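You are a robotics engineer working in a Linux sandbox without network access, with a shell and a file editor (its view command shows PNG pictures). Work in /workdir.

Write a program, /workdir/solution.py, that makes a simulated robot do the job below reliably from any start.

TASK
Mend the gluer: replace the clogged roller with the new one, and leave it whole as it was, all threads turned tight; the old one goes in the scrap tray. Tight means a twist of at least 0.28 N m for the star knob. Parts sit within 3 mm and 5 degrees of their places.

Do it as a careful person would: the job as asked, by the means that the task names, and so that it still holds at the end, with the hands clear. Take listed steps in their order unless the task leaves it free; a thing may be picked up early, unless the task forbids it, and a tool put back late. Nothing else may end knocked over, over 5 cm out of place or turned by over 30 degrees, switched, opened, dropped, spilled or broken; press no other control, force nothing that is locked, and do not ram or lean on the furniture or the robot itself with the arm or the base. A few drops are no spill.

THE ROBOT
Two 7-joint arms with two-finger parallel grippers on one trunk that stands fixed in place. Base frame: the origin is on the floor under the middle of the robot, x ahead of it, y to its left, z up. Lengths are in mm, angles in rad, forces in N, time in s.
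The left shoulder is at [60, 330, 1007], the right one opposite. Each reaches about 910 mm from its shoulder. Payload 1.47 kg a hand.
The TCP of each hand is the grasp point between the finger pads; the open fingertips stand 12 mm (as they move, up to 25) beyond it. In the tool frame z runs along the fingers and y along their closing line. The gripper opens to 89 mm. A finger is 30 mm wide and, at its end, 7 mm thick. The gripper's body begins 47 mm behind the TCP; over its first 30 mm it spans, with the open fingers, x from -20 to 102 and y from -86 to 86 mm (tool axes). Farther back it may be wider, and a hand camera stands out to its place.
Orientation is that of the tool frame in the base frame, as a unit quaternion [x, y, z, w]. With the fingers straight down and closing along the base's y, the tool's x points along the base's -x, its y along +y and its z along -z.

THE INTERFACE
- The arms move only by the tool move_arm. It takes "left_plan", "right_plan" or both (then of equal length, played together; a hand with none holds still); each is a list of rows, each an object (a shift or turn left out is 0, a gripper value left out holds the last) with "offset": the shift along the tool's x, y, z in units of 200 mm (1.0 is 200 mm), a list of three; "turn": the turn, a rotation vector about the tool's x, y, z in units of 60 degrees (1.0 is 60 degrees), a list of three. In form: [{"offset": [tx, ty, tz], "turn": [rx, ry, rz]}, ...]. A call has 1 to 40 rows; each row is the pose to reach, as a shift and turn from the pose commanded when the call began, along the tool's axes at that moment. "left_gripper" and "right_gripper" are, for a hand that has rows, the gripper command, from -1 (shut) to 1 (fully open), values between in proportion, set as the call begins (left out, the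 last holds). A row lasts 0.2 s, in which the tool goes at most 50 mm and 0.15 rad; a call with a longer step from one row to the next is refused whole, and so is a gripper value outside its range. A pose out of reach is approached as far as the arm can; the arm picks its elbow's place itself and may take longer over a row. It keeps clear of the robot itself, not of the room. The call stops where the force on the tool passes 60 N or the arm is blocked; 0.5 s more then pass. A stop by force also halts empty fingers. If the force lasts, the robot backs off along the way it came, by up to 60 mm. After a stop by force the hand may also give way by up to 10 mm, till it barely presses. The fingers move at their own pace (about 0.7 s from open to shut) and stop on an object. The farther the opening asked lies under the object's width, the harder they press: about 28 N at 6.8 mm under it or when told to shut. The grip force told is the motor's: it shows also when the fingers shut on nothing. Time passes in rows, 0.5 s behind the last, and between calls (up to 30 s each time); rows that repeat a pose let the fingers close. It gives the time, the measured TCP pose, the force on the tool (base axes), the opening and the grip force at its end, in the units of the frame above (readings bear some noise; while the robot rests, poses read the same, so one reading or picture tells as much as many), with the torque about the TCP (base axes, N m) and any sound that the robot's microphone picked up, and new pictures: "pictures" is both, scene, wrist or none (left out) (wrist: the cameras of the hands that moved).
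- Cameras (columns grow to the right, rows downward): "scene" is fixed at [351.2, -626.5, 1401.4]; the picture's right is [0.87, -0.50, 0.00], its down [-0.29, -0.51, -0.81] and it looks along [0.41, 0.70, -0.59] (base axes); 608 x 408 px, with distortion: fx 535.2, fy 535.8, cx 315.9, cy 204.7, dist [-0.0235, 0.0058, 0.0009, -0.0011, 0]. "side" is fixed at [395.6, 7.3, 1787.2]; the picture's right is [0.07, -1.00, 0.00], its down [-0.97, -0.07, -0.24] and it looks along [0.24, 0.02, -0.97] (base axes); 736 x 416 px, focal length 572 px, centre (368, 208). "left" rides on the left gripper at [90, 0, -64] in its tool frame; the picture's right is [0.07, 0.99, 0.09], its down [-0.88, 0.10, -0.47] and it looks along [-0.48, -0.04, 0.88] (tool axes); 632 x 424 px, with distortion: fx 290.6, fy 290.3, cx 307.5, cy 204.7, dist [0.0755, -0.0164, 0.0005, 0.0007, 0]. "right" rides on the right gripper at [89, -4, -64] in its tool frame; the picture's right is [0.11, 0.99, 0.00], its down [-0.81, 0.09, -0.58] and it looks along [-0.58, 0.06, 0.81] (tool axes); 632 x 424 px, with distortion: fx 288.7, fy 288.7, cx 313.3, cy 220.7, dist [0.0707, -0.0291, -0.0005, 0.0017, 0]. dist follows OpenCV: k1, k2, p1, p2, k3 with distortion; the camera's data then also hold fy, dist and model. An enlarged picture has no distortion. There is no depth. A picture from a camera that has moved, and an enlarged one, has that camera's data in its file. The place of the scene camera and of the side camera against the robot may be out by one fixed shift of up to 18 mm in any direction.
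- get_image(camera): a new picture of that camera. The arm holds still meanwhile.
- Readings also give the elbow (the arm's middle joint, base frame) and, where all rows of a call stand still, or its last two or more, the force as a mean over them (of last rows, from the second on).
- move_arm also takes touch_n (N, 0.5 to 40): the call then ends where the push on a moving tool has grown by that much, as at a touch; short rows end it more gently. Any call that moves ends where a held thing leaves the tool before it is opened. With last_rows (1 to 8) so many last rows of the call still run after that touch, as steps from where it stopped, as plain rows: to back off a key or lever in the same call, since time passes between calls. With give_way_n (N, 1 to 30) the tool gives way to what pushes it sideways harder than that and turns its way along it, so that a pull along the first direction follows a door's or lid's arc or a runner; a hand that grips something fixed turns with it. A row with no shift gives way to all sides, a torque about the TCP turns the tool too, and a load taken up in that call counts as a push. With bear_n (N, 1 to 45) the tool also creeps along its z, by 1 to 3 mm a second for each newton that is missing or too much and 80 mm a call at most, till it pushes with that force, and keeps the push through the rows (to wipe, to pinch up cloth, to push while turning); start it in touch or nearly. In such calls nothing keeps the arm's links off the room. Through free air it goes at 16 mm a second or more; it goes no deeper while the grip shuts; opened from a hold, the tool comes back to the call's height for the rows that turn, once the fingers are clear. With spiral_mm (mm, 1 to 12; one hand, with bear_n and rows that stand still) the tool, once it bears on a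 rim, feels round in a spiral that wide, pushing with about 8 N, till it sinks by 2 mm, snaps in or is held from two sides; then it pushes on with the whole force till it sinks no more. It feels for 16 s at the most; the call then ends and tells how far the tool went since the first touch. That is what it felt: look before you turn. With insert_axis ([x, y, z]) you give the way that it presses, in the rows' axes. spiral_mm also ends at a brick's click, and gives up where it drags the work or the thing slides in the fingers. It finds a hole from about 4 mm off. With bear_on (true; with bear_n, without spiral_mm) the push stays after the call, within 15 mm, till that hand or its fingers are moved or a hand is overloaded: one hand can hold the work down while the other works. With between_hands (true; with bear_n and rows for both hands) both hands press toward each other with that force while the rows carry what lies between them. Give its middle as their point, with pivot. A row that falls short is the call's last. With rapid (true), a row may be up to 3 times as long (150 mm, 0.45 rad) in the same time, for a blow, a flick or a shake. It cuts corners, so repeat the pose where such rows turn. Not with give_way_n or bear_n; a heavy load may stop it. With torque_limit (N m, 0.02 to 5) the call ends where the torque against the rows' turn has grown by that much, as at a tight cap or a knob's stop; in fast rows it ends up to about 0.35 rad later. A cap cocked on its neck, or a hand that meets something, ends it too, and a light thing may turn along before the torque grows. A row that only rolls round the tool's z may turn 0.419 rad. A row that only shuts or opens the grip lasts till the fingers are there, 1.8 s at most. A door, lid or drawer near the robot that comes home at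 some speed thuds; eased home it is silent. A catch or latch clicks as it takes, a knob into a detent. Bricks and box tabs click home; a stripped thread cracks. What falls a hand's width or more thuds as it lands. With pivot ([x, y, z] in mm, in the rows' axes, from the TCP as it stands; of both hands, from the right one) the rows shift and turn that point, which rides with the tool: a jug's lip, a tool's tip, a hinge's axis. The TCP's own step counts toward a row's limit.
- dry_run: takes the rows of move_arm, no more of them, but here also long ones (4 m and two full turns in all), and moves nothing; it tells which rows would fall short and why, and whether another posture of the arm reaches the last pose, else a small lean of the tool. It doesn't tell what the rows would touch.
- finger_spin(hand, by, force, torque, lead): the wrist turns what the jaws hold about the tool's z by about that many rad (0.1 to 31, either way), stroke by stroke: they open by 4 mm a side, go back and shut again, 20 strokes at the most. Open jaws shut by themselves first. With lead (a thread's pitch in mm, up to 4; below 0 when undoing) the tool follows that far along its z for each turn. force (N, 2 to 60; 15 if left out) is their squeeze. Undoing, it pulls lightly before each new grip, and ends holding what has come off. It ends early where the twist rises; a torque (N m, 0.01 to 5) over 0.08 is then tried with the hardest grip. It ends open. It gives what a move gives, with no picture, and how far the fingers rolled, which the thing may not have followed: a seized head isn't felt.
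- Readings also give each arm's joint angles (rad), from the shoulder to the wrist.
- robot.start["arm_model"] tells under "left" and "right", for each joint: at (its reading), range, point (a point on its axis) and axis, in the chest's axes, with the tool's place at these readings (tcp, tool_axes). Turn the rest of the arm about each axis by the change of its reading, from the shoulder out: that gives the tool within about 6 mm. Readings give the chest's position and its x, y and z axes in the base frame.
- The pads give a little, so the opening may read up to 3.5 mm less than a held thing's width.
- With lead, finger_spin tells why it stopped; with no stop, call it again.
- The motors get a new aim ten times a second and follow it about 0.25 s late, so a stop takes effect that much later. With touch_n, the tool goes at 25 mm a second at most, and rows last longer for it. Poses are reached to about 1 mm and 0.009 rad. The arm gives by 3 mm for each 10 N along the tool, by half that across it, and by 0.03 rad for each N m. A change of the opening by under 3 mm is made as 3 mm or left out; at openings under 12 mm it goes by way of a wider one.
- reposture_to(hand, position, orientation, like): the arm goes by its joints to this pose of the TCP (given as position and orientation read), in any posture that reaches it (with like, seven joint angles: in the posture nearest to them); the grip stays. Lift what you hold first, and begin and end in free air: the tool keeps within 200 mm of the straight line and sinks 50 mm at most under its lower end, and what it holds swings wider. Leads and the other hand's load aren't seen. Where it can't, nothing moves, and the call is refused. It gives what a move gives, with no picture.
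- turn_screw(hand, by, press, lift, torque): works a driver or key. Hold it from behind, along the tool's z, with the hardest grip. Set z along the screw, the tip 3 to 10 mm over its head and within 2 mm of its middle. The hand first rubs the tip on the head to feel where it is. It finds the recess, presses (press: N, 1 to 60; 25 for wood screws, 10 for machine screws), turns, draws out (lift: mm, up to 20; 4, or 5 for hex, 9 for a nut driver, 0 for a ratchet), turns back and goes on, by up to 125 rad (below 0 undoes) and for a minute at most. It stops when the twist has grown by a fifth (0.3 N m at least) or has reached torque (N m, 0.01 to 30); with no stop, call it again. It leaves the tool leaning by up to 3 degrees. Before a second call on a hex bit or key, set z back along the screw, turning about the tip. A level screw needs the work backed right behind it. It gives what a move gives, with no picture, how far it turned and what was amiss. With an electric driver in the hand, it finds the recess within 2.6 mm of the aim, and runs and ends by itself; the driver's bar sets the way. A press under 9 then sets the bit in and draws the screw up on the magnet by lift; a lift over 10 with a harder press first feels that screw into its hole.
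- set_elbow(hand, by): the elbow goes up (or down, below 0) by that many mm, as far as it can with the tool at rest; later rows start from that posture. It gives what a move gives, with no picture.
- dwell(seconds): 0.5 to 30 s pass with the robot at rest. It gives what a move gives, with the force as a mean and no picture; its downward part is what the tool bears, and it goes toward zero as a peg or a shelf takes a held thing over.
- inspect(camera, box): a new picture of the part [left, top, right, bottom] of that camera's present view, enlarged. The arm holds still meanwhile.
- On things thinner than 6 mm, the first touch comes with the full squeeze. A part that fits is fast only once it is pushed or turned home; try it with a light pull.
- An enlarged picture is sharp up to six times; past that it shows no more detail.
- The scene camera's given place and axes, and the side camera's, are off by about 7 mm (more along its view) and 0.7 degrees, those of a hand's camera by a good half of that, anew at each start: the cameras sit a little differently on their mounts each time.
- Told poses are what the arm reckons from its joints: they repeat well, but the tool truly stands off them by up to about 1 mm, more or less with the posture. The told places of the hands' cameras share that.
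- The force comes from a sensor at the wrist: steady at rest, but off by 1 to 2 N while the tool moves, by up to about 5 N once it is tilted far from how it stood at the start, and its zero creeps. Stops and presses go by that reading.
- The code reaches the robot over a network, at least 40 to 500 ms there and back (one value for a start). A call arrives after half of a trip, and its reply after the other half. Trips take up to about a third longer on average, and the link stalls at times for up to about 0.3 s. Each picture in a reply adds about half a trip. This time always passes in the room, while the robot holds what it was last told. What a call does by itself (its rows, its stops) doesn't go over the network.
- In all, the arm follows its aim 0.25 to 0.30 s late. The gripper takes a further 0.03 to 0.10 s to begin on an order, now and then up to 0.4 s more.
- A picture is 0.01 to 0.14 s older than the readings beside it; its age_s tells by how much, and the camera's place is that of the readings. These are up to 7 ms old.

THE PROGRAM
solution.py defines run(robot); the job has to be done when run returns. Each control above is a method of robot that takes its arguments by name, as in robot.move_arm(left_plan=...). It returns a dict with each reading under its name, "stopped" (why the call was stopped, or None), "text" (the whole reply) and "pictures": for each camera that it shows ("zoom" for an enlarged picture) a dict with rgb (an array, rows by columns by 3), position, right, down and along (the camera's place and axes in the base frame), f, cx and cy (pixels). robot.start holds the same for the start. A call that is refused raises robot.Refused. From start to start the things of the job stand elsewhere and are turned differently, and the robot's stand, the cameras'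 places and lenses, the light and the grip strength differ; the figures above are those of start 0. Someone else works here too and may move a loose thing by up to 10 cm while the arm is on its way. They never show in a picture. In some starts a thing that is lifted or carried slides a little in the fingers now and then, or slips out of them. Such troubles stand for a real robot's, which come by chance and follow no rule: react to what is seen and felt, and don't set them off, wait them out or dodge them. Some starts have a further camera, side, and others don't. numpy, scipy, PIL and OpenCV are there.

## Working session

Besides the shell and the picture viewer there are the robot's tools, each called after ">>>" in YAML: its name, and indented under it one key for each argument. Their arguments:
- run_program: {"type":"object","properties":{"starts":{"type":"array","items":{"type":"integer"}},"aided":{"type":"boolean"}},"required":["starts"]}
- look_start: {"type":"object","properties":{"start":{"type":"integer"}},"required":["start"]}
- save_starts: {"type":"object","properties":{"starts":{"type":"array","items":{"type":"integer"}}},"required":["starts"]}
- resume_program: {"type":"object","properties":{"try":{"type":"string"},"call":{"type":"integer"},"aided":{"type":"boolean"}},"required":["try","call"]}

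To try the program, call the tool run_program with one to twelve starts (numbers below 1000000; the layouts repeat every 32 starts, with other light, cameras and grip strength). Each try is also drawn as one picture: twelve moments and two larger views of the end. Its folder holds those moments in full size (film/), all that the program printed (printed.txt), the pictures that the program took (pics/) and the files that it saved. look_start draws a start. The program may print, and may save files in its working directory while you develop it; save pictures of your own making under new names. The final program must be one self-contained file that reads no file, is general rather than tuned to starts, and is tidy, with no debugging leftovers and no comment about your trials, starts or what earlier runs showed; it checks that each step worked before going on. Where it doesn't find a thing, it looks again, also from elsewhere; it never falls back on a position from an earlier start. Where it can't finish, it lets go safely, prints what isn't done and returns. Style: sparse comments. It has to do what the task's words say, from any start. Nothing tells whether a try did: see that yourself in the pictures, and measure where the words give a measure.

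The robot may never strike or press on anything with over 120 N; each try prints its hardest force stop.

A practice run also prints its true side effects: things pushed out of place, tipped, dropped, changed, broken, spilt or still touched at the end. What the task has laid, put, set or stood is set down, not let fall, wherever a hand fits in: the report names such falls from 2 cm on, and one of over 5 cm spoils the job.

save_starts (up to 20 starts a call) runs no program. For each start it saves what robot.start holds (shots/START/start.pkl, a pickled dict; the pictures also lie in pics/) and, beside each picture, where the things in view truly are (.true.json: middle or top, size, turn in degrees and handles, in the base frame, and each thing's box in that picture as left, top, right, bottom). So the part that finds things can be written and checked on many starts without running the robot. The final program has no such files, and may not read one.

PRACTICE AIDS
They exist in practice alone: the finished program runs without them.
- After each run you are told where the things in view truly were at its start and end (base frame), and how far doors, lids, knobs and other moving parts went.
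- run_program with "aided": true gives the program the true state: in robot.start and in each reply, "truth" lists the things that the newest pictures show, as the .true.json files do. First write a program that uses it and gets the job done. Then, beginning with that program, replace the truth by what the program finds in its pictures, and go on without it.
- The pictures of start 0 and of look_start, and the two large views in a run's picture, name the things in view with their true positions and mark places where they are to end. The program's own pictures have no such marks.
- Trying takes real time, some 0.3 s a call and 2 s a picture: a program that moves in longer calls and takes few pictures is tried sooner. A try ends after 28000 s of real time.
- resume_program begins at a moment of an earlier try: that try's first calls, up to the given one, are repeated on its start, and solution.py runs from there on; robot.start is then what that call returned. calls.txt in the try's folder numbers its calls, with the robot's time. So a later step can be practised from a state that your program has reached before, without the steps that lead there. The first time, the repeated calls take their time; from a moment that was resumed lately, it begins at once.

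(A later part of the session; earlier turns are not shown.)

```bash
cd /workdir && ls && cat build.sh && wc -l src/*.py && cat src/g_job.py
```

```text
D.py
E
L
build.sh
cal.pkl
dbg.py
dev.py
ed.py
ex1.py
ex2.py
ex3.py
ex4.py
ex41.py
ex42.py
ex43.py
ex45.py
ex5.py
ex6.py
ex7.py
ex8.py
ex9.py
exh.py
inj.py
kin0.py
lib0.py
log.txt
mkex.sh
mkset.py
mont.py
moved.py
p.py
pics
resume.txt
runs
set.pkl
shots
sol_022.py
solution.py
solution_040.py
solution_045.py
src
src_022
src_032
src_040
src_045
start0
t1.py
t10.py
t11.py
t12.py
t13.py
t14.py
t15.py
t16.py
t17.py
t18.py
t19.py
t2.py
t20.py
t21.py
t22.py
t23.py
t24.py
t25.py
t26.py
t27.py
t28.py
t29.py
t3.py
t30.py
t31.py
t32.py
t33.py
t34.py
t35.py
t36.py
t37.py
t38.py
t39.py
t4.py
t40.py
t41.py
t42.py
t5.py
t6.py
t6b.py
t7.py
t8.py
t9.py
tab.py
v
vis0.py
#!/bin/bash
# build.sh [final]
cd /workdir
python3 - "$1" <<'P'
import glob,sys
s='\n\n'.join(open(f).read().strip('\n')+'\n' for f in sorted(glob.glob('src/*.py')))
if sys.argv[1]!='final': s+=open('dbg.py').read()
open('solution.py','w').write(s); compile(s,'solution.py','exec'); print(len(s.split('\n')),'lines')
P
  104 src/a_geom.py
  117 src/b_shape.py
  104 src/c_models.py
  163 src/d_view.py
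  224 src/e_find.py
  197 src/f_arm.py
  778 src/g_job.py
 1687 total
# ---------------------------------------------------------------- grasps

REGRASP = 300


def grip(part, yaw, lean):
    """The tool's pose in the part's frame, leaning about the closing line so that the pads stay flat."""
    dip = 15 * abs(math.sin(math.radians(lean)))
    if part is KNOB and abs(lean) > 105:
        point, tip = -5 * EZ, vec(-10 * np.sign(lean), 0, -fingertip(HUB))
    elif part is KNOB:
        beyond = min(14, (17 - dip) / max(math.cos(math.radians(lean)), 0.1))
        point, tip = 7 * EZ, (beyond - fingertip(part.width)) * EZ
    elif part is YOKE:
        point, tip = STUD + (dip - 5.5) * EZ, -fingertip(part.width) * EZ
    else:
        point, tip = 0 * EZ, (11 - fingertip(part.width)) * EZ
    return flat(point, yaw) @ tilt(EY, lean) @ DOWN @ pose(tip)


def is_toppled(part):
    return part is KNOB and between(part.pose[:3, 2], EZ) > 20


def tilt_left(lean):
    """How far from upright a knob is set down that is held at this lean: on its hub, its rim or its top."""
    left = np.clip(lean, -30, 60) - lean
    return left if abs(left) < 33 else math.copysign(max(abs(left), 85), left) if abs(left) < 95 else 180


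def stance(arm, part, T, grasp, most=12):
    """The tool's pose for a part at T. A roller is rolled about its axis as far as the reach needs it."""
    tools = [T @ tilt(EY, roll) @ grasp for roll in (by_size(most, 2) if part in ROLLERS else (0,))]
    return next((tool for tool in tools if arm.reaches(tool)), min(tools, key=arm.stretch))


def strain(arm, tool):
    """Leaning, a low camera, things close to the hand and a wound-up wrist all count against a pose."""
    camera = tool[:3, 0]
    return (between(tool[:3, 2], -EZ) + 30 * max(0, -camera[2]) + 3 * (camera @ arm.gluer[:3, 0])
            + 60 * arm.bench.crowds(tool) + max(0, abs(arm.roll(tool) - 180) - 130) / 5)


def clash(arm, part, tools, width=None):
    """For each tool pose, a cost for how far the hand comes into other things, or round the tray's wall."""
    width = part.width + 16 if width is None else width
    points = np.array([apply(tool, hand(width)) for tool in tools])
    cost = sum(weight * np.minimum(shape.exit(T, points, 200 * EZ, margin) * 200, 12).sum(1)
               for shape, T in neighbours(part, arm.gluer) for margin, weight in ((2.5, 0.4), (-0.5, 4)))
    if TRAY.pose is not None:
        tips = np.array([apply(tool, [(x, -width / 2, fingertip(width)) for x in (-15, 0, 15)]) for tool in tools])
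        cost += 500 * TRAY.shape.exit(TRAY.pose, tips, width * np.array(tools)[:, None, :3, 1], 0).any(1)
    return cost


def is_open(arm, part, tool):
    return not arm.bench.crowds(tool) and clash(arm, part, [tool])[0] < 20


def grasps(arm, part, T, goals):
    """Yields the tool poses within reach that take a part at T, each with its cost."""
    if part is KNOB and between(T[:3, 2], EZ) > 20:
        for lean in range(-175, 180, 5):
            grasp, left = grip(part, 0, lean), abs(tilt_left(lean))
            cost = np.interp(left, (0, 10, 30, 85, 180), (0, 3, 130, REGRASP, 2 * REGRASP))
            for tool in (T @ tilt(EZ, spin) @ grasp for spin in range(0, 360, 15)):
                if abs(tool[2, 1]) < 0.5 and arm.reaches(tool):
                    yield cost + 90 * abs(tool[2, 1]) + strain(arm, tool), tool
        return
    spins = {KNOB: [(tilt(EZ, spin), spin % 60) for spin in range(0, 360, 30)], YOKE: [(np.eye(4), 0)]}
    spins = spins.get(part, [(tilt(EY, roll), 0) for roll in by_size(32, 4)])
    for lean in by_size(30, 2):
        for yaw in (0,) if part is KNOB else (90, -90):
            grasp = grip(part, yaw, lean)
            onward = [stance(arm, part, goal, grasp) for goal in goals]
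            cost = sum(strain(arm, tool) for tool in onward) if all(map(arm.reaches, onward)) else REGRASP
            options = [(T @ spin @ grasp, cost + extra) for spin, extra in spins]
            if part is YOKE:
                options += [(T @ flat((2, side, 0), 90) @ pose(-STUD) @ grasp, REGRASP + 50) for side in (-55, 55)]
            yield from ((cost + strain(arm, tool), tool) for tool, cost in options if arm.reaches(tool))


def best_grasp(arm, part, goals=(), failed=()):
    """The easiest tool pose that takes a part, and how far it stands aside along its closing line; or None."""
    T, options = part.pose, [(math.inf, None)]
    along, across = {KNOB: (5, 5), YOKE: (20, 5)}.get(part, (40, 10))
    shifts = [(a, b) for a in by_size(along, min(along, 10)) for b in by_size(across, 5)]
    for cost, tool in sorted(grasps(arm, part, T, goals), key=lambda option: option[0])[:400]:
        if cost > min(option[0] for option in options):
            break
        tools = [shifted(tool, a * unit(np.cross(T[:3, 2], tool[:3, 1])) + b * tool[:3, 1]) for a, b in shifts]
        for (a, b), U, extra in zip(shifts, tools, clash(arm, part, tools) * (2 + len(failed))):
            for d in (inv(before) @ U for before in failed):
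                extra += 6 * max(0, 10 - norm(d[:3, 3] * (0.4, 1.5, 0.4)) - norm(rotvec(d[:3, :3])) / 5)
            options.append((cost + extra + abs(a) * (0.3 + (a / 40) ** 2) + 1.5 * abs(b), (U, b)))
    return min(options, key=lambda option: option[0])[1]


def way_out(arm, part):
    """The short level shift that takes a part farthest into free room and into easy reach."""
    body, others = apply(part.pose, part.body) + 3 * EZ, neighbours(part, arm.gluer)

    def cost(way):
        shifts = [share * way for share in (0.2, 0.4, 0.6, 0.8, 1)] + [way + 18 * ray(yaw) for yaw in range(0, 360, 60)]
        end = part.pose[:3, 3] + way
        brink, far = max(0, -70 - apply(inv(arm.gluer), end)[0]), max(0, norm((end - arm.shoulder)[:2]) - 680)
        return sum(overlap(body + shift, others, 0) for shift in shifts) + brink / 50 + far / 200

    return min((35 * ray(yaw) for yaw in range(0, 360, 15)), key=cost)


def footprint(part, grasp):
    """Points of a part and round the opened fingers, in the part's frame."""
    tips = [(x, side * (part.width / 2 + 22), 0) for x in (-15, 0, 15) for side in (-1, 1)]
    return np.r_[part.shape.edges[::5, :3], apply(grasp, tips)]


def free_place(arm, bench, part, grasp, near, wish=lambda T: True):
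    """The best pose on bare bench at which this grasp can set a part down, or None."""
    lie = pose(part.rest * EZ)
    if part is KNOB:
        left = tilt_left(math.degrees(math.atan2(grasp[2, 0], -grasp[2, 2])))
        lie = shifted(tilt(grasp[:3, 1], left), np.interp(abs(left), (0, 30, 60, 90, 180), (14, 18, 17, 21, 14)) * EZ)
        lie = shifted(lie, max(0, -apply(lie @ grasp, hand(HUB))[:, 2].min()) * EZ)
    points = bench.places[np.linalg.norm((bench.places - arm.shoulder)[:, :2], axis=1) < 820]
    points[:, 2] = arm.gluer[2, 3] + BENCH
    brink = np.maximum(0, -15 - apply(inv(arm.gluer), points)[:, 0])
    way = np.linalg.norm(points - part.pose[:3, 3], axis=1) + 1.5 * np.linalg.norm(points - near, axis=1)
    options = []
    for yaw in range(0, 360, 15):
        spare = bench.clearance(points[:, None] + apply(tilt(EZ, yaw) @ lie, footprint(part, grasp)))
        cost = way / 25 + brink / 3 - 2 * np.minimum(spare, 30)
        for k in sorted(np.flatnonzero(spare > 9), key=cost.__getitem__):
            T = flat(points[k], yaw) @ lie
            if arm.reaches(T @ grasp) and is_open(arm, part, shifted(T @ grasp, 4 * EZ)):
                options.append((cost[k] + strain(arm, T @ grasp) + arm.winding(T @ grasp) / 20, T))
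                break
    return next((T for _, T in sorted(options, key=lambda option: option[0]) if wish(T)), None)


def levelled(part, T):
    """A part's pose with its z axis turned up, as far as that makes no difference."""
    if part in (KNOB, YOKE):
        return T
    along = unit(T[:3, 1] * (1, 1, part in ROLLERS))
    x = unit(np.cross(along, EZ))
    return pose(T[:3, 3], np.c_[x, along, np.cross(x, along)])


def apart(A, B, part):
    """How far two poses of a part lie apart, in mm or degrees, whichever is more."""
    d = inv(A) @ B
    if part in ROLLERS:
        return max(norm(d[:3, 3]), between(d[:3, 1], EY))
    return max(norm(d[:3, 3]), between(d[:3, 2], EZ), abs(wrap(heading(d[:3, 0]), part.period)))


# ---------------------------------------------------------------- the job

TRIALS = [(0, 0), (0, 1), (0, -1), (1, 0), (-1, 0), (0, 0), (0, 2), (0, -2), (1, 1), (-1, -1), (1, -1), (-1, 1)]
TWIST, LEAST_TWIST = 0.43, 0.32


class Job:
    def __init__(self, robot):
        self.left, self.right = self.arms = Arm(robot, "left"), Arm(robot, "right")
        self.main = self.bench = self.thread_end = self.yoke_seat = self.idle_force = self.idle_torque = None
        for part in PARTS:
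            part.pose = None

    # ------------------------------------------------------------ looking

    def find_gluer(self):
        for arm in self.arms:
            arm.unfold()
        for ahead, aside in ((440, -80), (420, -200), (480, 60), (340, -140)):
            for arm in self.arms:
                arm.move(arm.folded(ahead, aside))
                G, share = find_gluer(arm.look(), arm.pose[:3, 3] + (140, -100 * arm.sign, -210))
                arm.move(arm.folded())
                if share > 0.7:
                    return G
        raise Trouble("the gluer is not in sight")

    def calibrate(self, arm):
        """Measures the gluer and the place of this arm's camera together, from several sides."""
        views = []
        for shift in (0, 25):
            for roll, distance, lean, aside in ((30, 130, 25, 0), (100, 110, 0, 0), (170, 140, 15, -90),
                                                (240, 120, 0, 0), (305, 120, 15, 90)):
                arm.travel(arm.vantage(arm.gluer[:3, 3], roll + shift, distance, lean, aside * arm.sign), WIDEST)
                views.append(arm.look())
            for lens in (False, True, True):
                G = arm.gluer
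                x, share = fit(views, lambda x: gluer_parts(G @ flat(x[:3], x[3])), (10, 10, 10, 5),
                               others=gluer_clutter(G), calibrate=lens)
                arm.gluer, arm.fix = G @ flat(x[:3], x[3]), views[0].fix
            if share > 0.7:
                arm.bench_colour = bench_chroma(views, arm.gluer)
                return views
        raise Trouble("the gluer could not be measured")

    def prepare(self):
        G = self.find_gluer()
        self.main = self.nearest(apply(G, STUD))
        for arm in self.arms:
            arm.gluer = G
        for arm in sorted(self.arms, key=lambda arm: arm is self.main):
            views = self.calibrate(self.use(arm))
            G = arm.gluer
            self.bench = self.left.bench = self.right.bench = self.bench or Bench(G)
            YOKE.pose, KNOB.pose, OLD.pose = G, G @ KNOB_SEAT, G @ ROLLER_SEAT
            for view in views:
                self.bench.survey(view, arm.bench_colour)
            part = TRAY if arm is self.left else NEW
            part.pose = G @ pose((20, 290 * arm.sign, BENCH + part.rest))
            wide = self.search(arm, part)
            for view in wide:
                self.bench.survey(view, arm.bench_colour)
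            if part is NEW:
                self.follow(arm, CRADLE, NEW.pose[:3, 3], wide)
        KNOB.pose, merit = max((refine(views, KNOB, G @ KNOB_SEAT @ tilt(EZ, yaw), spread=(1, 1, 3, 0.1, 0.1, 15))
                                for yaw in (0, 20, 40)), key=lambda result: result[1])
        if merit < SURE:
            raise Trouble("the knob is not on its stud")
        self.scan(self.use(self.main))

    def nearest(self, point):
        return min(self.arms, key=lambda arm: norm(point - arm.shoulder))

    def other(self, arm):
        return self.right if arm is self.left else self.left

    def use(self, arm):
        other = self.other(arm)
        if other.sign * (other.pose[1, 3] - other.shoulder[1]) < 220:
            other.retire()
        return arm

    def scan(self, arm):
        """Looks over the bench on this arm's side."""
        for aside, roll in ((260, 110), (520, 130), (520, 50)):
            point = apply(arm.gluer, (0, aside * arm.sign, BENCH))
            arm.travel(arm.vantage(point, roll, 250))
            self.bench.survey(arm.look(), arm.bench_colour)

    def ring(self, arm, part, point, distance):
        """Views of a point from all round."""
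        if norm((point - arm.shoulder)[:2]) > norm((point - self.other(arm).shoulder)[:2]) + 150 and not arm.load:
            arm = self.other(arm)
        views = []
        for roll in (50, 135, 225, 310)[::1 if arm.roll(arm.aim) < 180 else -1]:
            vantage = arm.overhead(arm.vantage(point, roll, distance))
            if between(vantage[:3, 2], -EZ) < 50 and is_open(arm, part, vantage):
                self.use(arm).travel(vantage, WIDEST)
                views.append(arm.look())
        return views

    def spot(self, arm, part, views, enough=GOOD):
        """Updates the pose of a part that lies about as it was last seen; tells whether it does."""
        starts, ends = [part.pose], apply(part.pose, [-80 * EY, 80 * EY]) + 15 * EZ
        if part in ROLLERS and any(view.sees(ends).all() for view in views):
            starts.append(part.pose @ tilt(EZ, 180))
        T, merit = best_fit(views, part, starts, neighbours(part, arm.gluer), LEVEL, enough=enough)
        if merit > SURE:
            part.pose = levelled(part, T)
        return merit > SURE

    def has_moved(self, arm, part):
        """Whether the place of a part is in sight and the part is no longer there."""
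        view, others = arm.look(), neighbours(part, arm.gluer)
        if view.sees(apply(part.pose, part.body), others).mean() < 0.3:
            return False
        seen, merit = refine([view], part, part.pose, others)
        return merit <= 0.4 or apart(part.pose, seen, part) >= 8

    def follow(self, arm, part, point, views):
< truncated lines 389-560 >
...       return False

    def grasp_of(self, arm):
        """The tool's pose in the frame of its load, as that frame is turned for `grip`."""
        grasp = inv(arm.hold)
        if arm.load in ROLLERS:
            grasp = tilt(EY, math.degrees(math.atan2(-grasp[0, 2], grasp[2, 2])) + 180) @ grasp
        elif arm.load is KNOB:
            grasp = tilt(EZ, 90 - heading(grasp[:3, 1])) @ grasp
        return grasp

    def place_for(self, arm, near, spared, wish=lambda T: True):
        bench, part = copy.copy(self.bench), arm.load
        for area in spared + [apply(p.pose, p.body) for p in PARTS if p is not part and p.pose is not None]:
            bench.occupy(area)
        return free_place(arm, bench, part, self.grasp_of(arm), near, wish)

    def park(self, arm, wish=lambda T: True, reserved=(), near=None):
        """Sets the load down on bare bench, if it can at a place that meets the wish and spares the reserved ones."""
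        part, near = arm.load, arm.gluer[:3, 3] if near is None else near
        touched, scanned = [], False
        for _ in range(8):
            demands = [([*reserved, *touched], wish), (touched, wish)] + [(touched,), ([],)] * scanned
            place = next((T for T in (self.place_for(arm, near, *demand) for demand in demands) if T is not None), None)
            if place is None:
                self.scan(arm)
                scanned = True
                continue
            arm.carry(shifted(place @ self.grasp_of(arm), 50 * EZ))
            self.bench.notice(self.inspect_hold(arm), arm.bench_colour)
            area = apply(place, footprint(part, self.grasp_of(arm)))
            if self.bench.clearance(area) > 4:
                if self.set_down(arm, place @ self.grasp_of(arm)):
                    return
                touched.append(area)
        raise Trouble(f"there is no free place for the {part.name}")

    def persist(self, part, action):
        """Runs an action with a part, and after a slip finds the part and runs it again."""
        for _ in range(5):
            try:
                return action()
            except Slipped as slip:
                print(f"The {part.name} slipped out of the fingers.")
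                slip.arm.shed()
                self.search(slip.arm, part)
        raise Trouble(f"the {part.name} keeps slipping")

    def insert(self, arm, seat, clear, touch):
        """Lowers the load into its seat; where it stops short, tries again a little to one side."""
        part = arm.load
        for offset in TRIALS:
            target = seat @ pose(1.3 * vec(*offset, 0))
            arm.carry(shifted(stance(arm, part, target, self.grasp_of(arm)), clear * EZ))
            self.inspect_hold(arm)
            tool = stance(arm, part, target, self.grasp_of(arm))
            arm.settle(shifted(tool, clear * EZ))
            arm.lower(shifted(tool, -4 * EZ), touch)
            if self.is_down(arm, seat, 5):
                arm.release(part.width + 14)
                arm.rise(55)
                return
            arm.rise(tool[2, 3] + clear - arm.pose[2, 3])
        raise Trouble(f"the {part.name} does not go into its seat")

    def is_seated(self, arm, part, seat):
        part.pose = seat
        if not self.spot(arm, part, [arm.look()]) or apart(part.pose, seat, part) >= 3:
            self.search(arm, part)
        return apart(part.pose, seat, part) < 3

    # ------------------------------------------------------------ the knob on its thread

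    def stroke_ends(self, centre):
        middle = self.main.azimuth(centre) + 180
        return [flat(centre, middle + end) for end in (-60, 60)]

    def knob_grasp(self):
        """The grasp with the least lean that keeps a whole stroke in reach."""
        for lean in range(0, 31, 2):
            if all(self.main.reaches(end @ grip(KNOB, 0, lean)) for end in self.stroke_ends(KNOB.pose[:3, 3])):
                return grip(KNOB, 0, lean)
        raise Trouble("the knob is out of reach")

    def grip_knob(self, way, grasp):
        """Grips the knob on two flats near the start of a stroke; tells how far it can be turned from there."""
        arm = self.main
        for _ in range(3):
            start = self.stroke_ends(KNOB.pose[:3, 3])[way < 0]
            lost = (way * heading((inv(start) @ KNOB.pose)[:3, 0]) + 10) % 60 - 10
            tool = start @ tilt(EZ, way * lost) @ grasp
            if norm(tool[:3, 3] - arm.pose[:3, 3]) > 15:
                arm.travel(shifted(tool, 40 * EZ), 60)
                arm.lower(tool, 4, 2.5)
            else:
                arm.move(tool)
            self.idle_force, self.idle_torque = arm.force[2], arm.torque[2]
            arm.shut()
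            if abs(arm.width - KNOB.width) < 2:
                return way * (120 - lost)
            arm.release(60)
            arm.rise(55)
            self.spot(arm, KNOB, [arm.look()])
        raise Trouble("the knob could not be gripped")

    def turn_knob(self, by, step, **options):
        """Turns the gripped knob along its thread, and learns from the arm's give where the stud is."""
        arm, centre, yaw = self.main, KNOB.pose[:3, 3].copy(), heading(KNOB.pose[:3, 0])
        before, angles = arm.pose, np.linspace(0, by, min(38, math.ceil(abs(by) / step)) + 1)[1:]
        helix = [flat(centre + a / 360 * PITCH * EZ, a) @ pose(-centre) @ arm.aim for a in [*angles, by, by]]
        arm.play(helix, **options)
        turned = heading((arm.pose @ inv(before))[:3, 0])
        if abs(turned) > 80:
            R = turn(turned * EZ)[:2, :2]
            pivot = np.linalg.solve(np.eye(2) - R, arm.pose[:2, 3] - R @ before[:2, 3])
            centre[:2] += np.clip(0.7 * (pivot - centre[:2]), -1, 1)
        KNOB.pose = flat(centre + turned / 360 * PITCH * EZ, yaw + turned)

    def knob_is_free(self):
        arm = self.main
        height, aim = arm.pose[2, 3], arm.aim
        arm.play([shifted(aim, dz * EZ) for dz in (2.5, 5, 5, 5)])
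        return arm.pose[2, 3] - height > 1.5 and arm.force[2] > self.idle_force - 2.5

    def unscrew(self):
        arm, grasp = self.use(self.main), self.knob_grasp()
        for _ in range(36):
            self.turn_knob(self.grip_knob(1, grasp), 7.5, torque_limit=1.5)
            tool = arm.pose
            if self.knob_is_free():
                arm.take(KNOB, inv(tool) @ KNOB.pose)
                self.thread_end = KNOB.pose[:3, 3]
                self.inspect_hold(arm)
                self.thread_end = self.thread_end + np.clip((tool @ arm.hold)[:3, 3] - self.thread_end, -1.5, 1.5)
                return
            arm.release(60)
        raise Trouble("the knob does not come off")

    def start_thread(self):
        """Sets the knob on the stud and turns it till it holds against a light pull."""
        arm = self.main
        for offset in TRIALS:
            place = self.stroke_ends(self.thread_end + 1.5 * vec(*offset, 0))[1]
            arm.carry(shifted(place @ self.grasp_of(arm), 16 * EZ))
            self.inspect_hold(arm)
            tool = place @ self.grasp_of(arm)
            arm.settle(shifted(tool, 8 * EZ))
            self.idle_force = arm.force[2]
            arm.lower(shifted(tool, -5 * EZ), 3, 0.8)
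            if self.is_down(arm, place, 4):
                self.turn_knob(-120, 5, torque_limit=0.25)
                engaged = KNOB.pose
                if not self.knob_is_free():
                    arm.release(60)
                    KNOB.pose = engaged
                    return
            arm.rise(12)
        raise Trouble("the knob does not take the thread")

    def twist(self):
        arm = self.main
        return arm.torque[2] - self.idle_torque + np.cross(arm.pose[:3, 3] - KNOB.pose[:3, 3], arm.force)[2] / 1000

    def snug(self):
        """Turns on in small steps till the twist is reached or the jaws give; tells the highest lasting twist.

        The readings chatter below the thread's friction, so repeated high ones count as well as their mean.
        """
        most = peak = 0.0
        for step in range(25):
            self.turn_knob(-2.5, 2.5)
            readings = [self.twist()]
            while len(readings) < 5 and (len(readings) < 2 or max(readings) > LEAST_TWIST):
                self.main.still(1)
                readings.append(self.twist())
            most, peak = max(most, sum(readings) / 5, 0.6 * sorted(readings)[-2]), max(peak, *readings)
            if most >= TWIST or self.main.width > KNOB.width + 1.8 or (step >= 6 and peak < 0.15):
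                break
        return most

    def tighten(self):
        arm, grasp = self.main, self.knob_grasp()
        seat = (arm.gluer @ KNOB_SEAT)[2, 3]
        for _ in range(36):
            self.turn_knob(self.grip_knob(-1, grasp), 7.5 if KNOB.pose[2, 3] > seat + 3 else 3, torque_limit=0.2)
            twist = self.snug() if arm.stopped else 0.0
            arm.release(60)
            if arm.heard_crack:
                raise Trouble("the knob's thread has cracked")
            if twist >= LEAST_TWIST:
                arm.rise(55)
                return twist
        raise Trouble("the knob does not get tight")

    # ------------------------------------------------------------ the steps

    def knob_off(self):
        arm = self.main
        options = list(grasps(arm, YOKE, arm.gluer, ()))
        if not options:
            raise Trouble("the yoke is out of reach")
        grasp = inv(arm.gluer) @ min(options, key=lambda option: option[0])[1]
        place = free_place(arm, self.bench, YOKE, grasp, arm.gluer[:3, 3])
        reserved = [] if place is None else [apply(place, footprint(YOKE, grasp))]

        def action():
            self.fetch(arm, KNOB)
            self.park(arm, reserved=reserved)

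        self.persist(KNOB, action)

    def yoke_off(self):
        arm = self.main

        def action():
            self.fetch(arm, YOKE)
            if self.yoke_seat is None:
                lay = YOKE.pose if apart(YOKE.pose, arm.gluer, YOKE) < 4 else arm.gluer
                self.yoke_seat = flat(lay[:3, 3], heading(lay[:3, 0]))
            self.park(arm)

        self.persist(YOKE, action)

    def tray_place(self, arm):
        """Where in the tray the held roller goes, and the tool's pose for that."""
        floor = np.r_[TRAY.pose[:2, 3], arm.gluer[2, 3] + BENCH + 4 + OLD.rest]
        yaws = [heading(TRAY.pose[:3, 1]) + end + skew for end in (0, 180) for skew in (0, -15, 15)]
        tools = [stance(arm, OLD, flat(floor, yaw), self.grasp_of(arm), 20) for yaw in yaws]
        return min(tools, key=lambda tool: strain(arm, tool) + 100 * (not arm.reaches(tool))
                   + 30 * abs(tool[:3, 1] @ TRAY.pose[:3, 0]) + arm.winding(tool) / 20)

    def lay_in_tray(self, arm):
        """Tells whether the held roller, which hides much of the tray, could be set down in it."""
        for _ in range(4):
            planned = TRAY.pose
            arm.carry(shifted(self.tray_place(arm), 48 * EZ))
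            seen = self.spot(arm, TRAY, [self.inspect_hold(arm)], enough=SURE)
            if seen and apart(planned, TRAY.pose, TRAY) < 10 and self.set_down(arm, self.tray_place(arm)):
                return True
            self.follow(arm, TRAY, TRAY.pose[:3, 3], self.ring(arm, TRAY, TRAY.pose[:3, 3], 220))
        return False

    def is_in_tray(self, arm):
        if not self.spot(arm, TRAY, self.search(arm, OLD)):
            self.search(arm, TRAY)
        ends = apply(inv(TRAY.pose) @ OLD.pose, [(0, -70, 0), (0, 62, 0)])
        return bool((abs(ends) < (100, 65, 25)).all())

    def scrap_old_roller(self):
        arm = self.left

        def action():
            for _ in range(4):
                self.fetch(arm, OLD)
                if not self.lay_in_tray(arm):
                    self.park(arm)
                    self.search(arm, TRAY)
                elif self.is_in_tray(arm):
                    return
            raise Trouble("the clogged roller could not be laid in the tray")

        self.persist(OLD, action)

    def put_back(self, arm, part, seat, clear, touch):
        for _ in range(4):
            self.fetch(arm, part, [seat])
            self.insert(arm, seat, clear, touch)
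            if self.is_seated(arm, part, seat):
                return
        raise Trouble(f"the {part.name} does not sit right")

    def fit_new_roller(self):
        self.persist(NEW, lambda: self.put_back(self.right, NEW, self.right.gluer @ ROLLER_SEAT, 30, 4))

    def yoke_on(self):
        self.persist(YOKE, lambda: self.put_back(self.main, YOKE, self.yoke_seat, 33, 7))

    def knob_on(self):
        def action():
            self.fetch(self.main, KNOB, self.stroke_ends(self.thread_end))
            self.start_thread()

        self.persist(KNOB, action)
        print(f"The knob is tight at {self.tighten():.2f} N m.")

    def check(self):
        arm, G = self.main, self.main.gluer
        views = []
        for roll in (120, 240):
            arm.travel(arm.vantage(G[:3, 3], roll, 120), WIDEST)
            views.append(arm.look())
        seats = {YOKE: G, NEW: G @ ROLLER_SEAT, KNOB: flat(apply(G, KNOB_SEAT[:3, 3]), heading(KNOB.pose[:3, 0]))}
        for part, seat in seats.items():
            others = [(FRAME, G)] + [(p.shape, T) for p, T in seats.items() if p is not part]
            T, merit = refine(views, part, seat, others)
            if merit < SURE or norm((T - seat)[:3, 3]) > 3:
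                raise Trouble(f"the {part.name} does not sit in its place")

    def give_back(self, arm):
        """Lets go of the load only once it rests on something where it was taken."""
        arm.carry(shifted(arm.origin, 50 * EZ))
        arm.lower(shifted(arm.origin, -25 * EZ), 3, 2.5)
        arm.release(arm.width + 16)

    def withdraw(self):
        """Sets down whatever is still held and takes both hands away."""
        for arm in sorted(self.arms, key=lambda arm: arm.load is None):
            for action in (lambda: arm.load and self.park(arm), lambda: arm.load and self.give_back(arm),
                           lambda: arm.load or arm.release(max(55, arm.width)),
                           lambda: arm.gluer is None or arm.retire()):
                try:
                    action()
                except Exception as trouble:
                    print(f"While withdrawing: {trouble}.")


def run(robot):
    job = Job(robot)
    steps = [("find and measure the gluer", job.prepare), ("take the knob off", job.knob_off),
             ("take the yoke off", job.yoke_off), ("scrap the clogged roller", job.scrap_old_roller),
             ("fit the new roller", job.fit_new_roller), ("put the yoke back", job.yoke_on),
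             ("turn the knob tight", job.knob_on), ("check the gluer", job.check)]
    try:
        while steps:
            steps[0][1]()
            steps.pop(0)
        print("The gluer is mended.")
    except Exception as trouble:
        print(f"Stopped: {trouble}. Not done: {', '.join(name for name, _ in steps)}.")
    job.withdraw()
```

```bash
cd /workdir && cat src/e_find.py && diff -r src src_045 | head -150
```

```text
# ---------------------------------------------------------------- finding things

def plan_view(views, part, centre, radius, cell):
    """Lays the views out on a level square: its points, the part's tone there and the run of the edges."""
    steps = np.arange(-radius, radius + 0.1, cell)
    points = centre + np.stack([*np.meshgrid(steps, steps), np.zeros((len(steps),) * 2)], -1)
    layers, count = 0.0, 0.3
    for view in views:
        seen = view.sees(points.reshape(-1, 3)).reshape(points.shape[:2])
        dy, dx = np.gradient(np.log(cv2.GaussianBlur(view.sample(view.project(points)), (0, 0), 1) + 20), axis=(0, 1))
        run = ((dx + 1j * dy) ** 2).sum(2)
        run /= abs(run) + 0.003
        layers, count = layers + seen * np.array([view.tone(part, points), run.real, run.imag]), count + seen
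    return points, (layers / count).astype(np.float32)


def stencils(plan, yaw, cell):
    """What the layers of a plan view look like where a part lies."""
    size = np.linalg.norm(plan, axis=1).max()
    half = int(1.3 * size / cell) + 2
    inside = np.zeros((2 * half + 1,) * 2, np.uint8)
    corners = plan @ turn(yaw * EZ)[:2, :2].T / cell + half
    cv2.fillPoly(inside, [np.round(corners * 16).astype(np.int32)], 1, shift=4)
    gap = cv2.distanceTransform(1 - inside, cv2.DIST_L2, 3) * cell
    ring = (gap > 2) & (gap < 0.3 * size + 2)
    dy, dx = np.gradient(cv2.GaussianBlur(inside.astype(float), (0, 0), 1))
    run = (dx + 1j * dy) ** 2
    run /= abs(run).sum()
    return np.float32([inside / inside.sum() - ring / ring.sum(), run.real, run.imag])


def candidates(views, part, centre, radius, heights, count, cell=3):
    """The likeliest level poses of a part near `centre`, at these heights over it."""
    size, yaws = np.linalg.norm(part.plan, axis=1).max(), range(0, 1 if part is KNOB else part.period, 10)
    patterns, found = [stencils(part.plan, yaw, cell) for yaw in yaws], []
    for height in heights:
        points, layers = plan_view(views, part, centre + height * EZ, radius + 1.3 * size, cell)
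        near = np.linalg.norm((points - centre)[..., :2], axis=2) <= radius
        for yaw, pattern in zip(yaws, patterns):
            score = sum(cv2.filter2D(layer, -1, stencil) for layer, stencil in zip(layers, pattern)) * near
            peaks = (score > 0.25) & (score == cv2.dilate(score, np.ones((7, 7))))
            found += [(s, yaw, point) for s, point in zip(score[peaks], points[peaks])]
    best = []
    for _, yaw, point in sorted(found, key=lambda c: -c[0])[:500]:
        if all(norm((point - p) * (1, 1, 0.5)) > 0.3 * size + 8 or abs(wrap(yaw - y, part.period)) > 25
               for p, y in best):
            best.append((point, yaw))
    return [flat(point, yaw) for point, yaw in best[:count]]


SURE, GOOD = 0.58, 0.78
LEVEL, LOOSE = vec(8, 8, 6, 1, 1, 8), vec(8, 8, 8, 12, 12, 10)


def refine(views, part, guess, others=(), spread=LEVEL):
    """The best-fitting pose near a guess, and its merit.

    That is the share of the outline that was found, less if the colour is off or the part sticks in something.
    """
    reaches = (7, 6, 5, 4, 3, 2.5) if part is KNOB else (12, 8, 5, 4, 3, 2.5)
    x, share = fit(views, lambda x: [(part.shape, guess @ nudge(x))], spread, reaches, others)
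    T = guess @ nudge(x)
    body = apply(T, part.body[::len(part.body) // 60])
    tones = np.concatenate([view.tone(part, body)[view.sees(body, others)] for view in views])
    colour = min(1, 0.3 + 2 * tones.sum() / max(len(tones), 0.5 * len(body) * len(views)))
    return T, share * colour - overlap(body, others, -3)


def attitudes(part):
    """The ways in which a part may lie where its plan view fits."""
    if part is KNOB:
        return ([tilt(EX, over) @ flat(-7 * EZ, yaw) for over in (0, 180) for yaw in (0, 30)]
                + [tilt(ray(yaw), over) @ pose(-4 * EZ) for over in (45, 90, 135) for yaw in range(0, 360, 45)])
    if part in ROLLERS:
        return [tilt(EZ, yaw) @ tilt(EX, slope) for yaw in (0, 180) for slope in (0, -30, 30)]
    if part is YOKE:
        return [np.eye(4)] + [tilt(axis, slope) for axis in (EX, EY) for slope in (-35, 35)]
    return [np.eye(4), tilt(EZ, 180)]


def tumbled(views, part, guess):
    """Poses near a guess, turned any way, that keep the part's edges within its colour in all views."""
    chance, points = np.random.default_rng(0), part.shape.edges[::3, :3]
    places = guess[:3, 3] + chance.normal(size=(300, 3)) * 6
    turns, scores = Rotation.random(300, chance).as_matrix(), np.zeros(300)
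    for size in np.geomspace(1, 0.15, 50):
        p = places + chance.normal(size=(300, 3)) * 4 * size
        R = turn(chance.normal(size=(300, 3)) * 20 * size) @ turns
        score = sum(view.tone(part, p[:, None] + points @ R.transpose(0, 2, 1)).mean(1) for view in views)
        better = score > scores
        places[better], turns[better], scores[better] = p[better], R[better], score[better]
    return [pose(places[k], turns[k]) for k in np.argsort(-scores)[:60:3]]


def best_fit(views, part, starts, others, spread, turns=(), enough=GOOD):
    """Fits a part from each start, then from shaken and turned copies of the best fits."""
    results, chance = [(None, 0.0)], np.random.default_rng(0)
    for shakes in range(7):
        results = sorted(results + [refine(views, part, T, others, spread) for T in starts], key=lambda r: -r[1])
        if results[0][1] < 0.2 or results[0][1] > enough and (shakes or not turns):
            break
        starts = [T @ nudge(chance.normal(size=6) * spread) for T, merit in results[:4] * 3 if merit > 0]
        starts += [results[0][0] @ A for A in turns]
    return results[0]


def find(views, part, guesses, others):
    """The best pose of a part that may lie in any way near one of the guesses, and its merit."""
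    turns = attitudes(part)
    starts = [T @ A for T in guesses for A in turns]
    if part is KNOB:
        starts += [U for T in guesses for U in tumbled(views, part, T)]
    return best_fit(views, part, starts, others, LEVEL if part in STANDS else LOOSE, turns)


def find_hold(view, part, tool, hold):
    """A held part's pose in the tool's frame after it may have slid or tipped, and the share of its outline found."""
    down, pads, results = tool[:3, :3].T @ -EZ * (1, 0, 1), pose(13 * EZ), []
    for tip in by_size(30, 6):
        guess = pads @ tilt(EY, tip) @ inv(pads) @ hold
        for slide, reaches in [(0, (25, 16, 10, 6, 4, 3))] + [(slide, (7, 5, 3, 3)) for slide in range(-5, 16, 3)]:
            x, share = fit([view], lambda x: [(part.shape, tool @ nudge(x) @ guess)], (4, 0.6, 8, 1, 5, 1),
                           reaches, start=np.r_[slide * down, 0, 0, 0])
            results.append((share - 0.003 * (norm(x) + abs(tip)) - 0.08 * bool(tip), nudge(x) @ guess, share))
    return max(results, key=lambda result: result[0])[1:]


def sightings(views, part, T):
    """In how many views the middle of a part, or a good share of it, is in sight."""
    return sum(view.sees(T[None, :3, 3])[0] or view.sees(apply(T, part.body)).mean() > 0.3 for view in views)


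def gluer_parts(G):
    return [(YOKE.shape, G), (FRAME, G)]


def gluer_clutter(G):
    return [(OLD.shape, G @ ROLLER_SEAT), (Shape().rod(23, -14, 18), G @ KNOB_SEAT)]


def find_gluer(view, centre):
    """The pose of the assembled gluer in one view, tried over a range of heights, and how well it fits."""
    best = None, 0.0
    for G in candidates([view], YOKE, centre, 330, range(-90, 91, 30), 6, 4):
        for reaches in ((14, 10, 7), (6, 4, 3, 2.5)):
            x, share = fit([view], lambda x: gluer_parts(G @ flat(x[:3], x[3])), (25, 25, 25, 10), reaches,
                           gluer_clutter(G))
            G = G @ flat(x[:3], x[3])
        if share > best[1]:
            best = G, share
    return best


def bench_chroma(views, G):
    rim = Shape().outline(rectangle(-94, 85, -176, 111), 0, BENCH, ANY, faces=(1,), uprights=False).edges[:, :3]
    rim, parts = apply(G, rim), gluer_parts(G) + gluer_clutter(G)
    return np.median(np.concatenate([chroma(v.sample(v.project(rim)) + 4)[v.sees(rim, parts)] for v in views]), axis=0)


class Bench:
    """A map of where the bench was bare when last seen."""
    CELL, CORNER = 5, vec(-250, -850)

    def __init__(self, G):
        x, y = np.meshgrid(np.arange(self.CORNER[0], 400, self.CELL), np.arange(self.CORNER[1], 850, self.CELL))
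        self.gluer, self.points = G, apply(G, np.stack([x, y, np.full(x.shape, BENCH)], -1))
        self.by_gluer = (abs(x) < 100) & (abs(y) < 400)
        self.places = self.points[(x > -95) & (x < 130) & (x % 15 == 0) & (y % 15 == 0)]
        self.bare, self.votes, self.room = np.zeros(x.shape, bool), np.zeros(x.shape, int), np.zeros(x.shape)

    def in_sight(self, view):
        eye = view.camera[:3, 3] - self.points
        seen = eye[..., 2] > 0.45 * np.linalg.norm(eye, axis=2)
        seen[seen] = view.sees(self.points[seen], margin=6)
        return seen

    def survey(self, view, colour):
        """Counts as bare what has the bench's colour and no edges."""
        rgb, seen = cv2.GaussianBlur(view.rgb, (0, 0), 1.5) + 4, self.in_sight(view)
        tint = cv2.GaussianBlur(chroma(rgb), (0, 0), 1.5)
        change = cv2.morphologyEx(np.dstack([np.log(rgb[..., 1]), tint]), cv2.MORPH_GRADIENT, np.ones((5, 5)))
        plain = (change < (0.16, 0.035, 0.05)).all(2) & (rgb[..., 1] > 45)
        plain &= np.linalg.norm(tint - colour, axis=2) < np.where(rgb.max(2) > 245, 0.25, 0.11)
        bare = view.sample(view.project(self.points), plain.astype(np.float32)) > 0.5
        self.votes[seen] = np.clip(self.votes + 2 * bare - 1, -1, 2)[seen]
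        self.bare[seen] = (bare & (self.votes > 0))[seen]
        self.measure()

    def notice(self, view, colour):
        """Marks things of quite another colour; unlike edges, these can't be the hand's shadow."""
        rgb = view.sample(view.project(self.points), cv2.GaussianBlur(view.rgb, (0, 0), 2)) + 4
        odd = (np.linalg.norm(chroma(rgb) - colour, axis=2) > 0.3) | (rgb[..., 1] < 30)
        self.bare[odd & self.in_sight(view)] = False
        self.measure()

    def measure(self):
        """Finds for each cell the distance to the nearest thing, edge or place not yet seen."""
        taken = np.pad(~self.bare, 1, constant_values=True).astype(np.uint8)
        _, labels, stats, _ = cv2.connectedComponentsWithStats(taken)
        taken[stats[labels, cv2.CC_STAT_AREA] <= 4] = 0
        room = cv2.distanceTransform(1 - taken, cv2.DIST_L2, 5)[1:-1, 1:-1] * self.CELL
        _, labels = cv2.connectedComponents((room > 9).astype(np.uint8))
        self.room = room * (np.isin(labels, labels[self.by_gluer]) & (labels > 0))

    def cells(self, points):
        index = np.round((apply(inv(self.gluer), points)[..., :2] - self.CORNER) / self.CELL).astype(int)
        return np.clip(index[..., 1], 0, len(self.bare) - 1), np.clip(index[..., 0], 0, len(self.bare[0]) - 1)

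    def clearance(self, points):
        return self.room[self.cells(points)].min(-1)

    def occupy(self, points):
        taken = np.zeros(self.bare.shape, np.uint8)
        cv2.fillConvexPoly(taken, cv2.convexHull(np.c_[self.cells(points)[::-1]].astype(np.int32)), 1)
        self.bare = self.bare & (taken == 0)
        self.measure()

    def crowds(self, tool):
        """Whether the gripper's body comes close over an unknown thing; those at the back may be tall."""
        x, y, z = apply(inv(self.gluer) @ tool, BODY).T
        foot = x - 0.35 * (z - BENCH)
        low, back = (x > -120) & (z < BENCH + 45), foot > 95
        points = np.c_[np.where(back, foot, x), y, z][low | back]
        return not self.bare[self.cells(apply(self.gluer, points))].all()
diff -r src/a_geom.py src_045/a_geom.py
40,43d39
< def by_size(limit, step):
<     return sorted(range(-limit, limit + 1, step), key=abs)
< 
< 
diff -r src/e_find.py src_045/e_find.py
116,130c116,117
< def find_hold(view, part, tool, hold):
<     """A held part's pose in the tool's frame after it may have slid or tipped, and the share of its outline found."""
<     down, pads, results = tool[:3, :3].T @ -EZ * (1, 0, 1), pose(13 * EZ), []
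<     for tip in by_size(30, 6):
<         guess = pads @ tilt(EY, tip) @ inv(pads) @ hold
<         for slide, reaches in [(0, (25, 16, 10, 6, 4, 3))] + [(slide, (7, 5, 3, 3)) for slide in range(-5, 16, 3)]:
<             x, share = fit([view], lambda x: [(part.shape, tool @ nudge(x) @ guess)], (4, 0.6, 8, 1, 5, 1),
<                            reaches, start=np.r_[slide * down, 0, 0, 0])
<             results.append((share - 0.003 * (norm(x) + abs(tip)) - 0.08 * bool(tip), nudge(x) @ guess, share))
<     return max(results, key=lambda result: result[0])[1:]
< 
< 
< def sightings(views, part, T):
<     """In how many views the middle of a part, or a good share of it, is in sight."""
<     return sum(view.sees(T[None, :3, 3])[0] or view.sees(apply(T, part.body)).mean() > 0.3 for view in views)
---
> def sightings(views, T):
>     return sum(view.sees(T[None, :3, 3])[0] for view in views)
diff -r src/g_job.py src_045/g_job.py
5a6,9
> def by_size(limit, step):
>     return sorted(range(-limit, limit + 1, step), key=abs)
> 
> 
282c286
<         if merit > (0.5 if part in STANDS else SURE) and sightings(views, part, T) > 1:
---
>         if merit > (0.5 if part in STANDS else SURE) and sightings(views, T) > 1:
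301c305
<             if merit < GOOD or part is KNOB or sightings(views, part, T) < 2:
---
>             if merit < GOOD or part is KNOB or sightings(views, T) < 2:
306c310
<             if merit > best[1] and self.may_lie(T) and sightings(close, part, T) > 1:
---
>             if merit > best[1] and self.may_lie(T) and sightings(close, T) > 1:
334c338
<         """Measures how the load sits in the fingers; half out counts as a slip."""
---
>         """Measures how the load sits in the fingers, in which it may have slid; half out counts as a slip."""
338c342,346
<         hold, share = find_hold(near, part, arm.pose, arm.hold)
---
>         down = arm.pose[:3, :3].T @ -EZ * (1, 0, 1)
>         slides = [(0, (25, 16, 10, 6, 4, 3))] + [(slide, (7, 5, 3, 3)) for slide in range(-5, 16, 3)]
>         x, share = max((fit([near], lambda x: [(part.shape, arm.pose @ nudge(x) @ arm.hold)], (4, 0.6, 8, 1, 5, 1),
>                             reaches, start=np.r_[slide * down, 0, 0, 0]) for slide, reaches in slides),
>                        key=lambda result: result[1] - 0.003 * norm(result[0]))
343c351
<             arm.hold = hold
---
>             arm.hold = nudge(x) @ arm.hold
681,682c689
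<         """Tells whether the held roller, which hides much of the tray, could be set down in it."""
<         for _ in range(4):
---
>         for _ in range(6):
685,689c692,698
<             seen = self.spot(arm, TRAY, [self.inspect_hold(arm)], enough=SURE)
<             if seen and apart(planned, TRAY.pose, TRAY) < 10 and self.set_down(arm, self.tray_place(arm)):
<                 return True
<             self.follow(arm, TRAY, TRAY.pose[:3, 3], self.ring(arm, TRAY, TRAY.pose[:3, 3], 220))
<         return False
---
>             if not self.spot(arm, TRAY, [self.inspect_hold(arm)], enough=SURE):
>                 self.search(arm, TRAY)
>             if apart(planned, TRAY.pose, TRAY) < 10:
>                 if self.set_down(arm, self.tray_place(arm)):
>                     return
>                 self.search(arm, TRAY)
>         raise Trouble("the clogged roller could not be laid in the tray")
701c710
<             for _ in range(4):
---
>             for _ in range(3):
703,706c712,713
<                 if not self.lay_in_tray(arm):
<                     self.park(arm)
<                     self.search(arm, TRAY)
<                 elif self.is_in_tray(arm):
---
>                 self.lay_in_tray(arm)
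>                 if self.is_in_tray(arm):
708c715
<             raise Trouble("the clogged roller could not be laid in the tray")
---
>             raise Trouble("the clogged roller does not stay in the tray")
```

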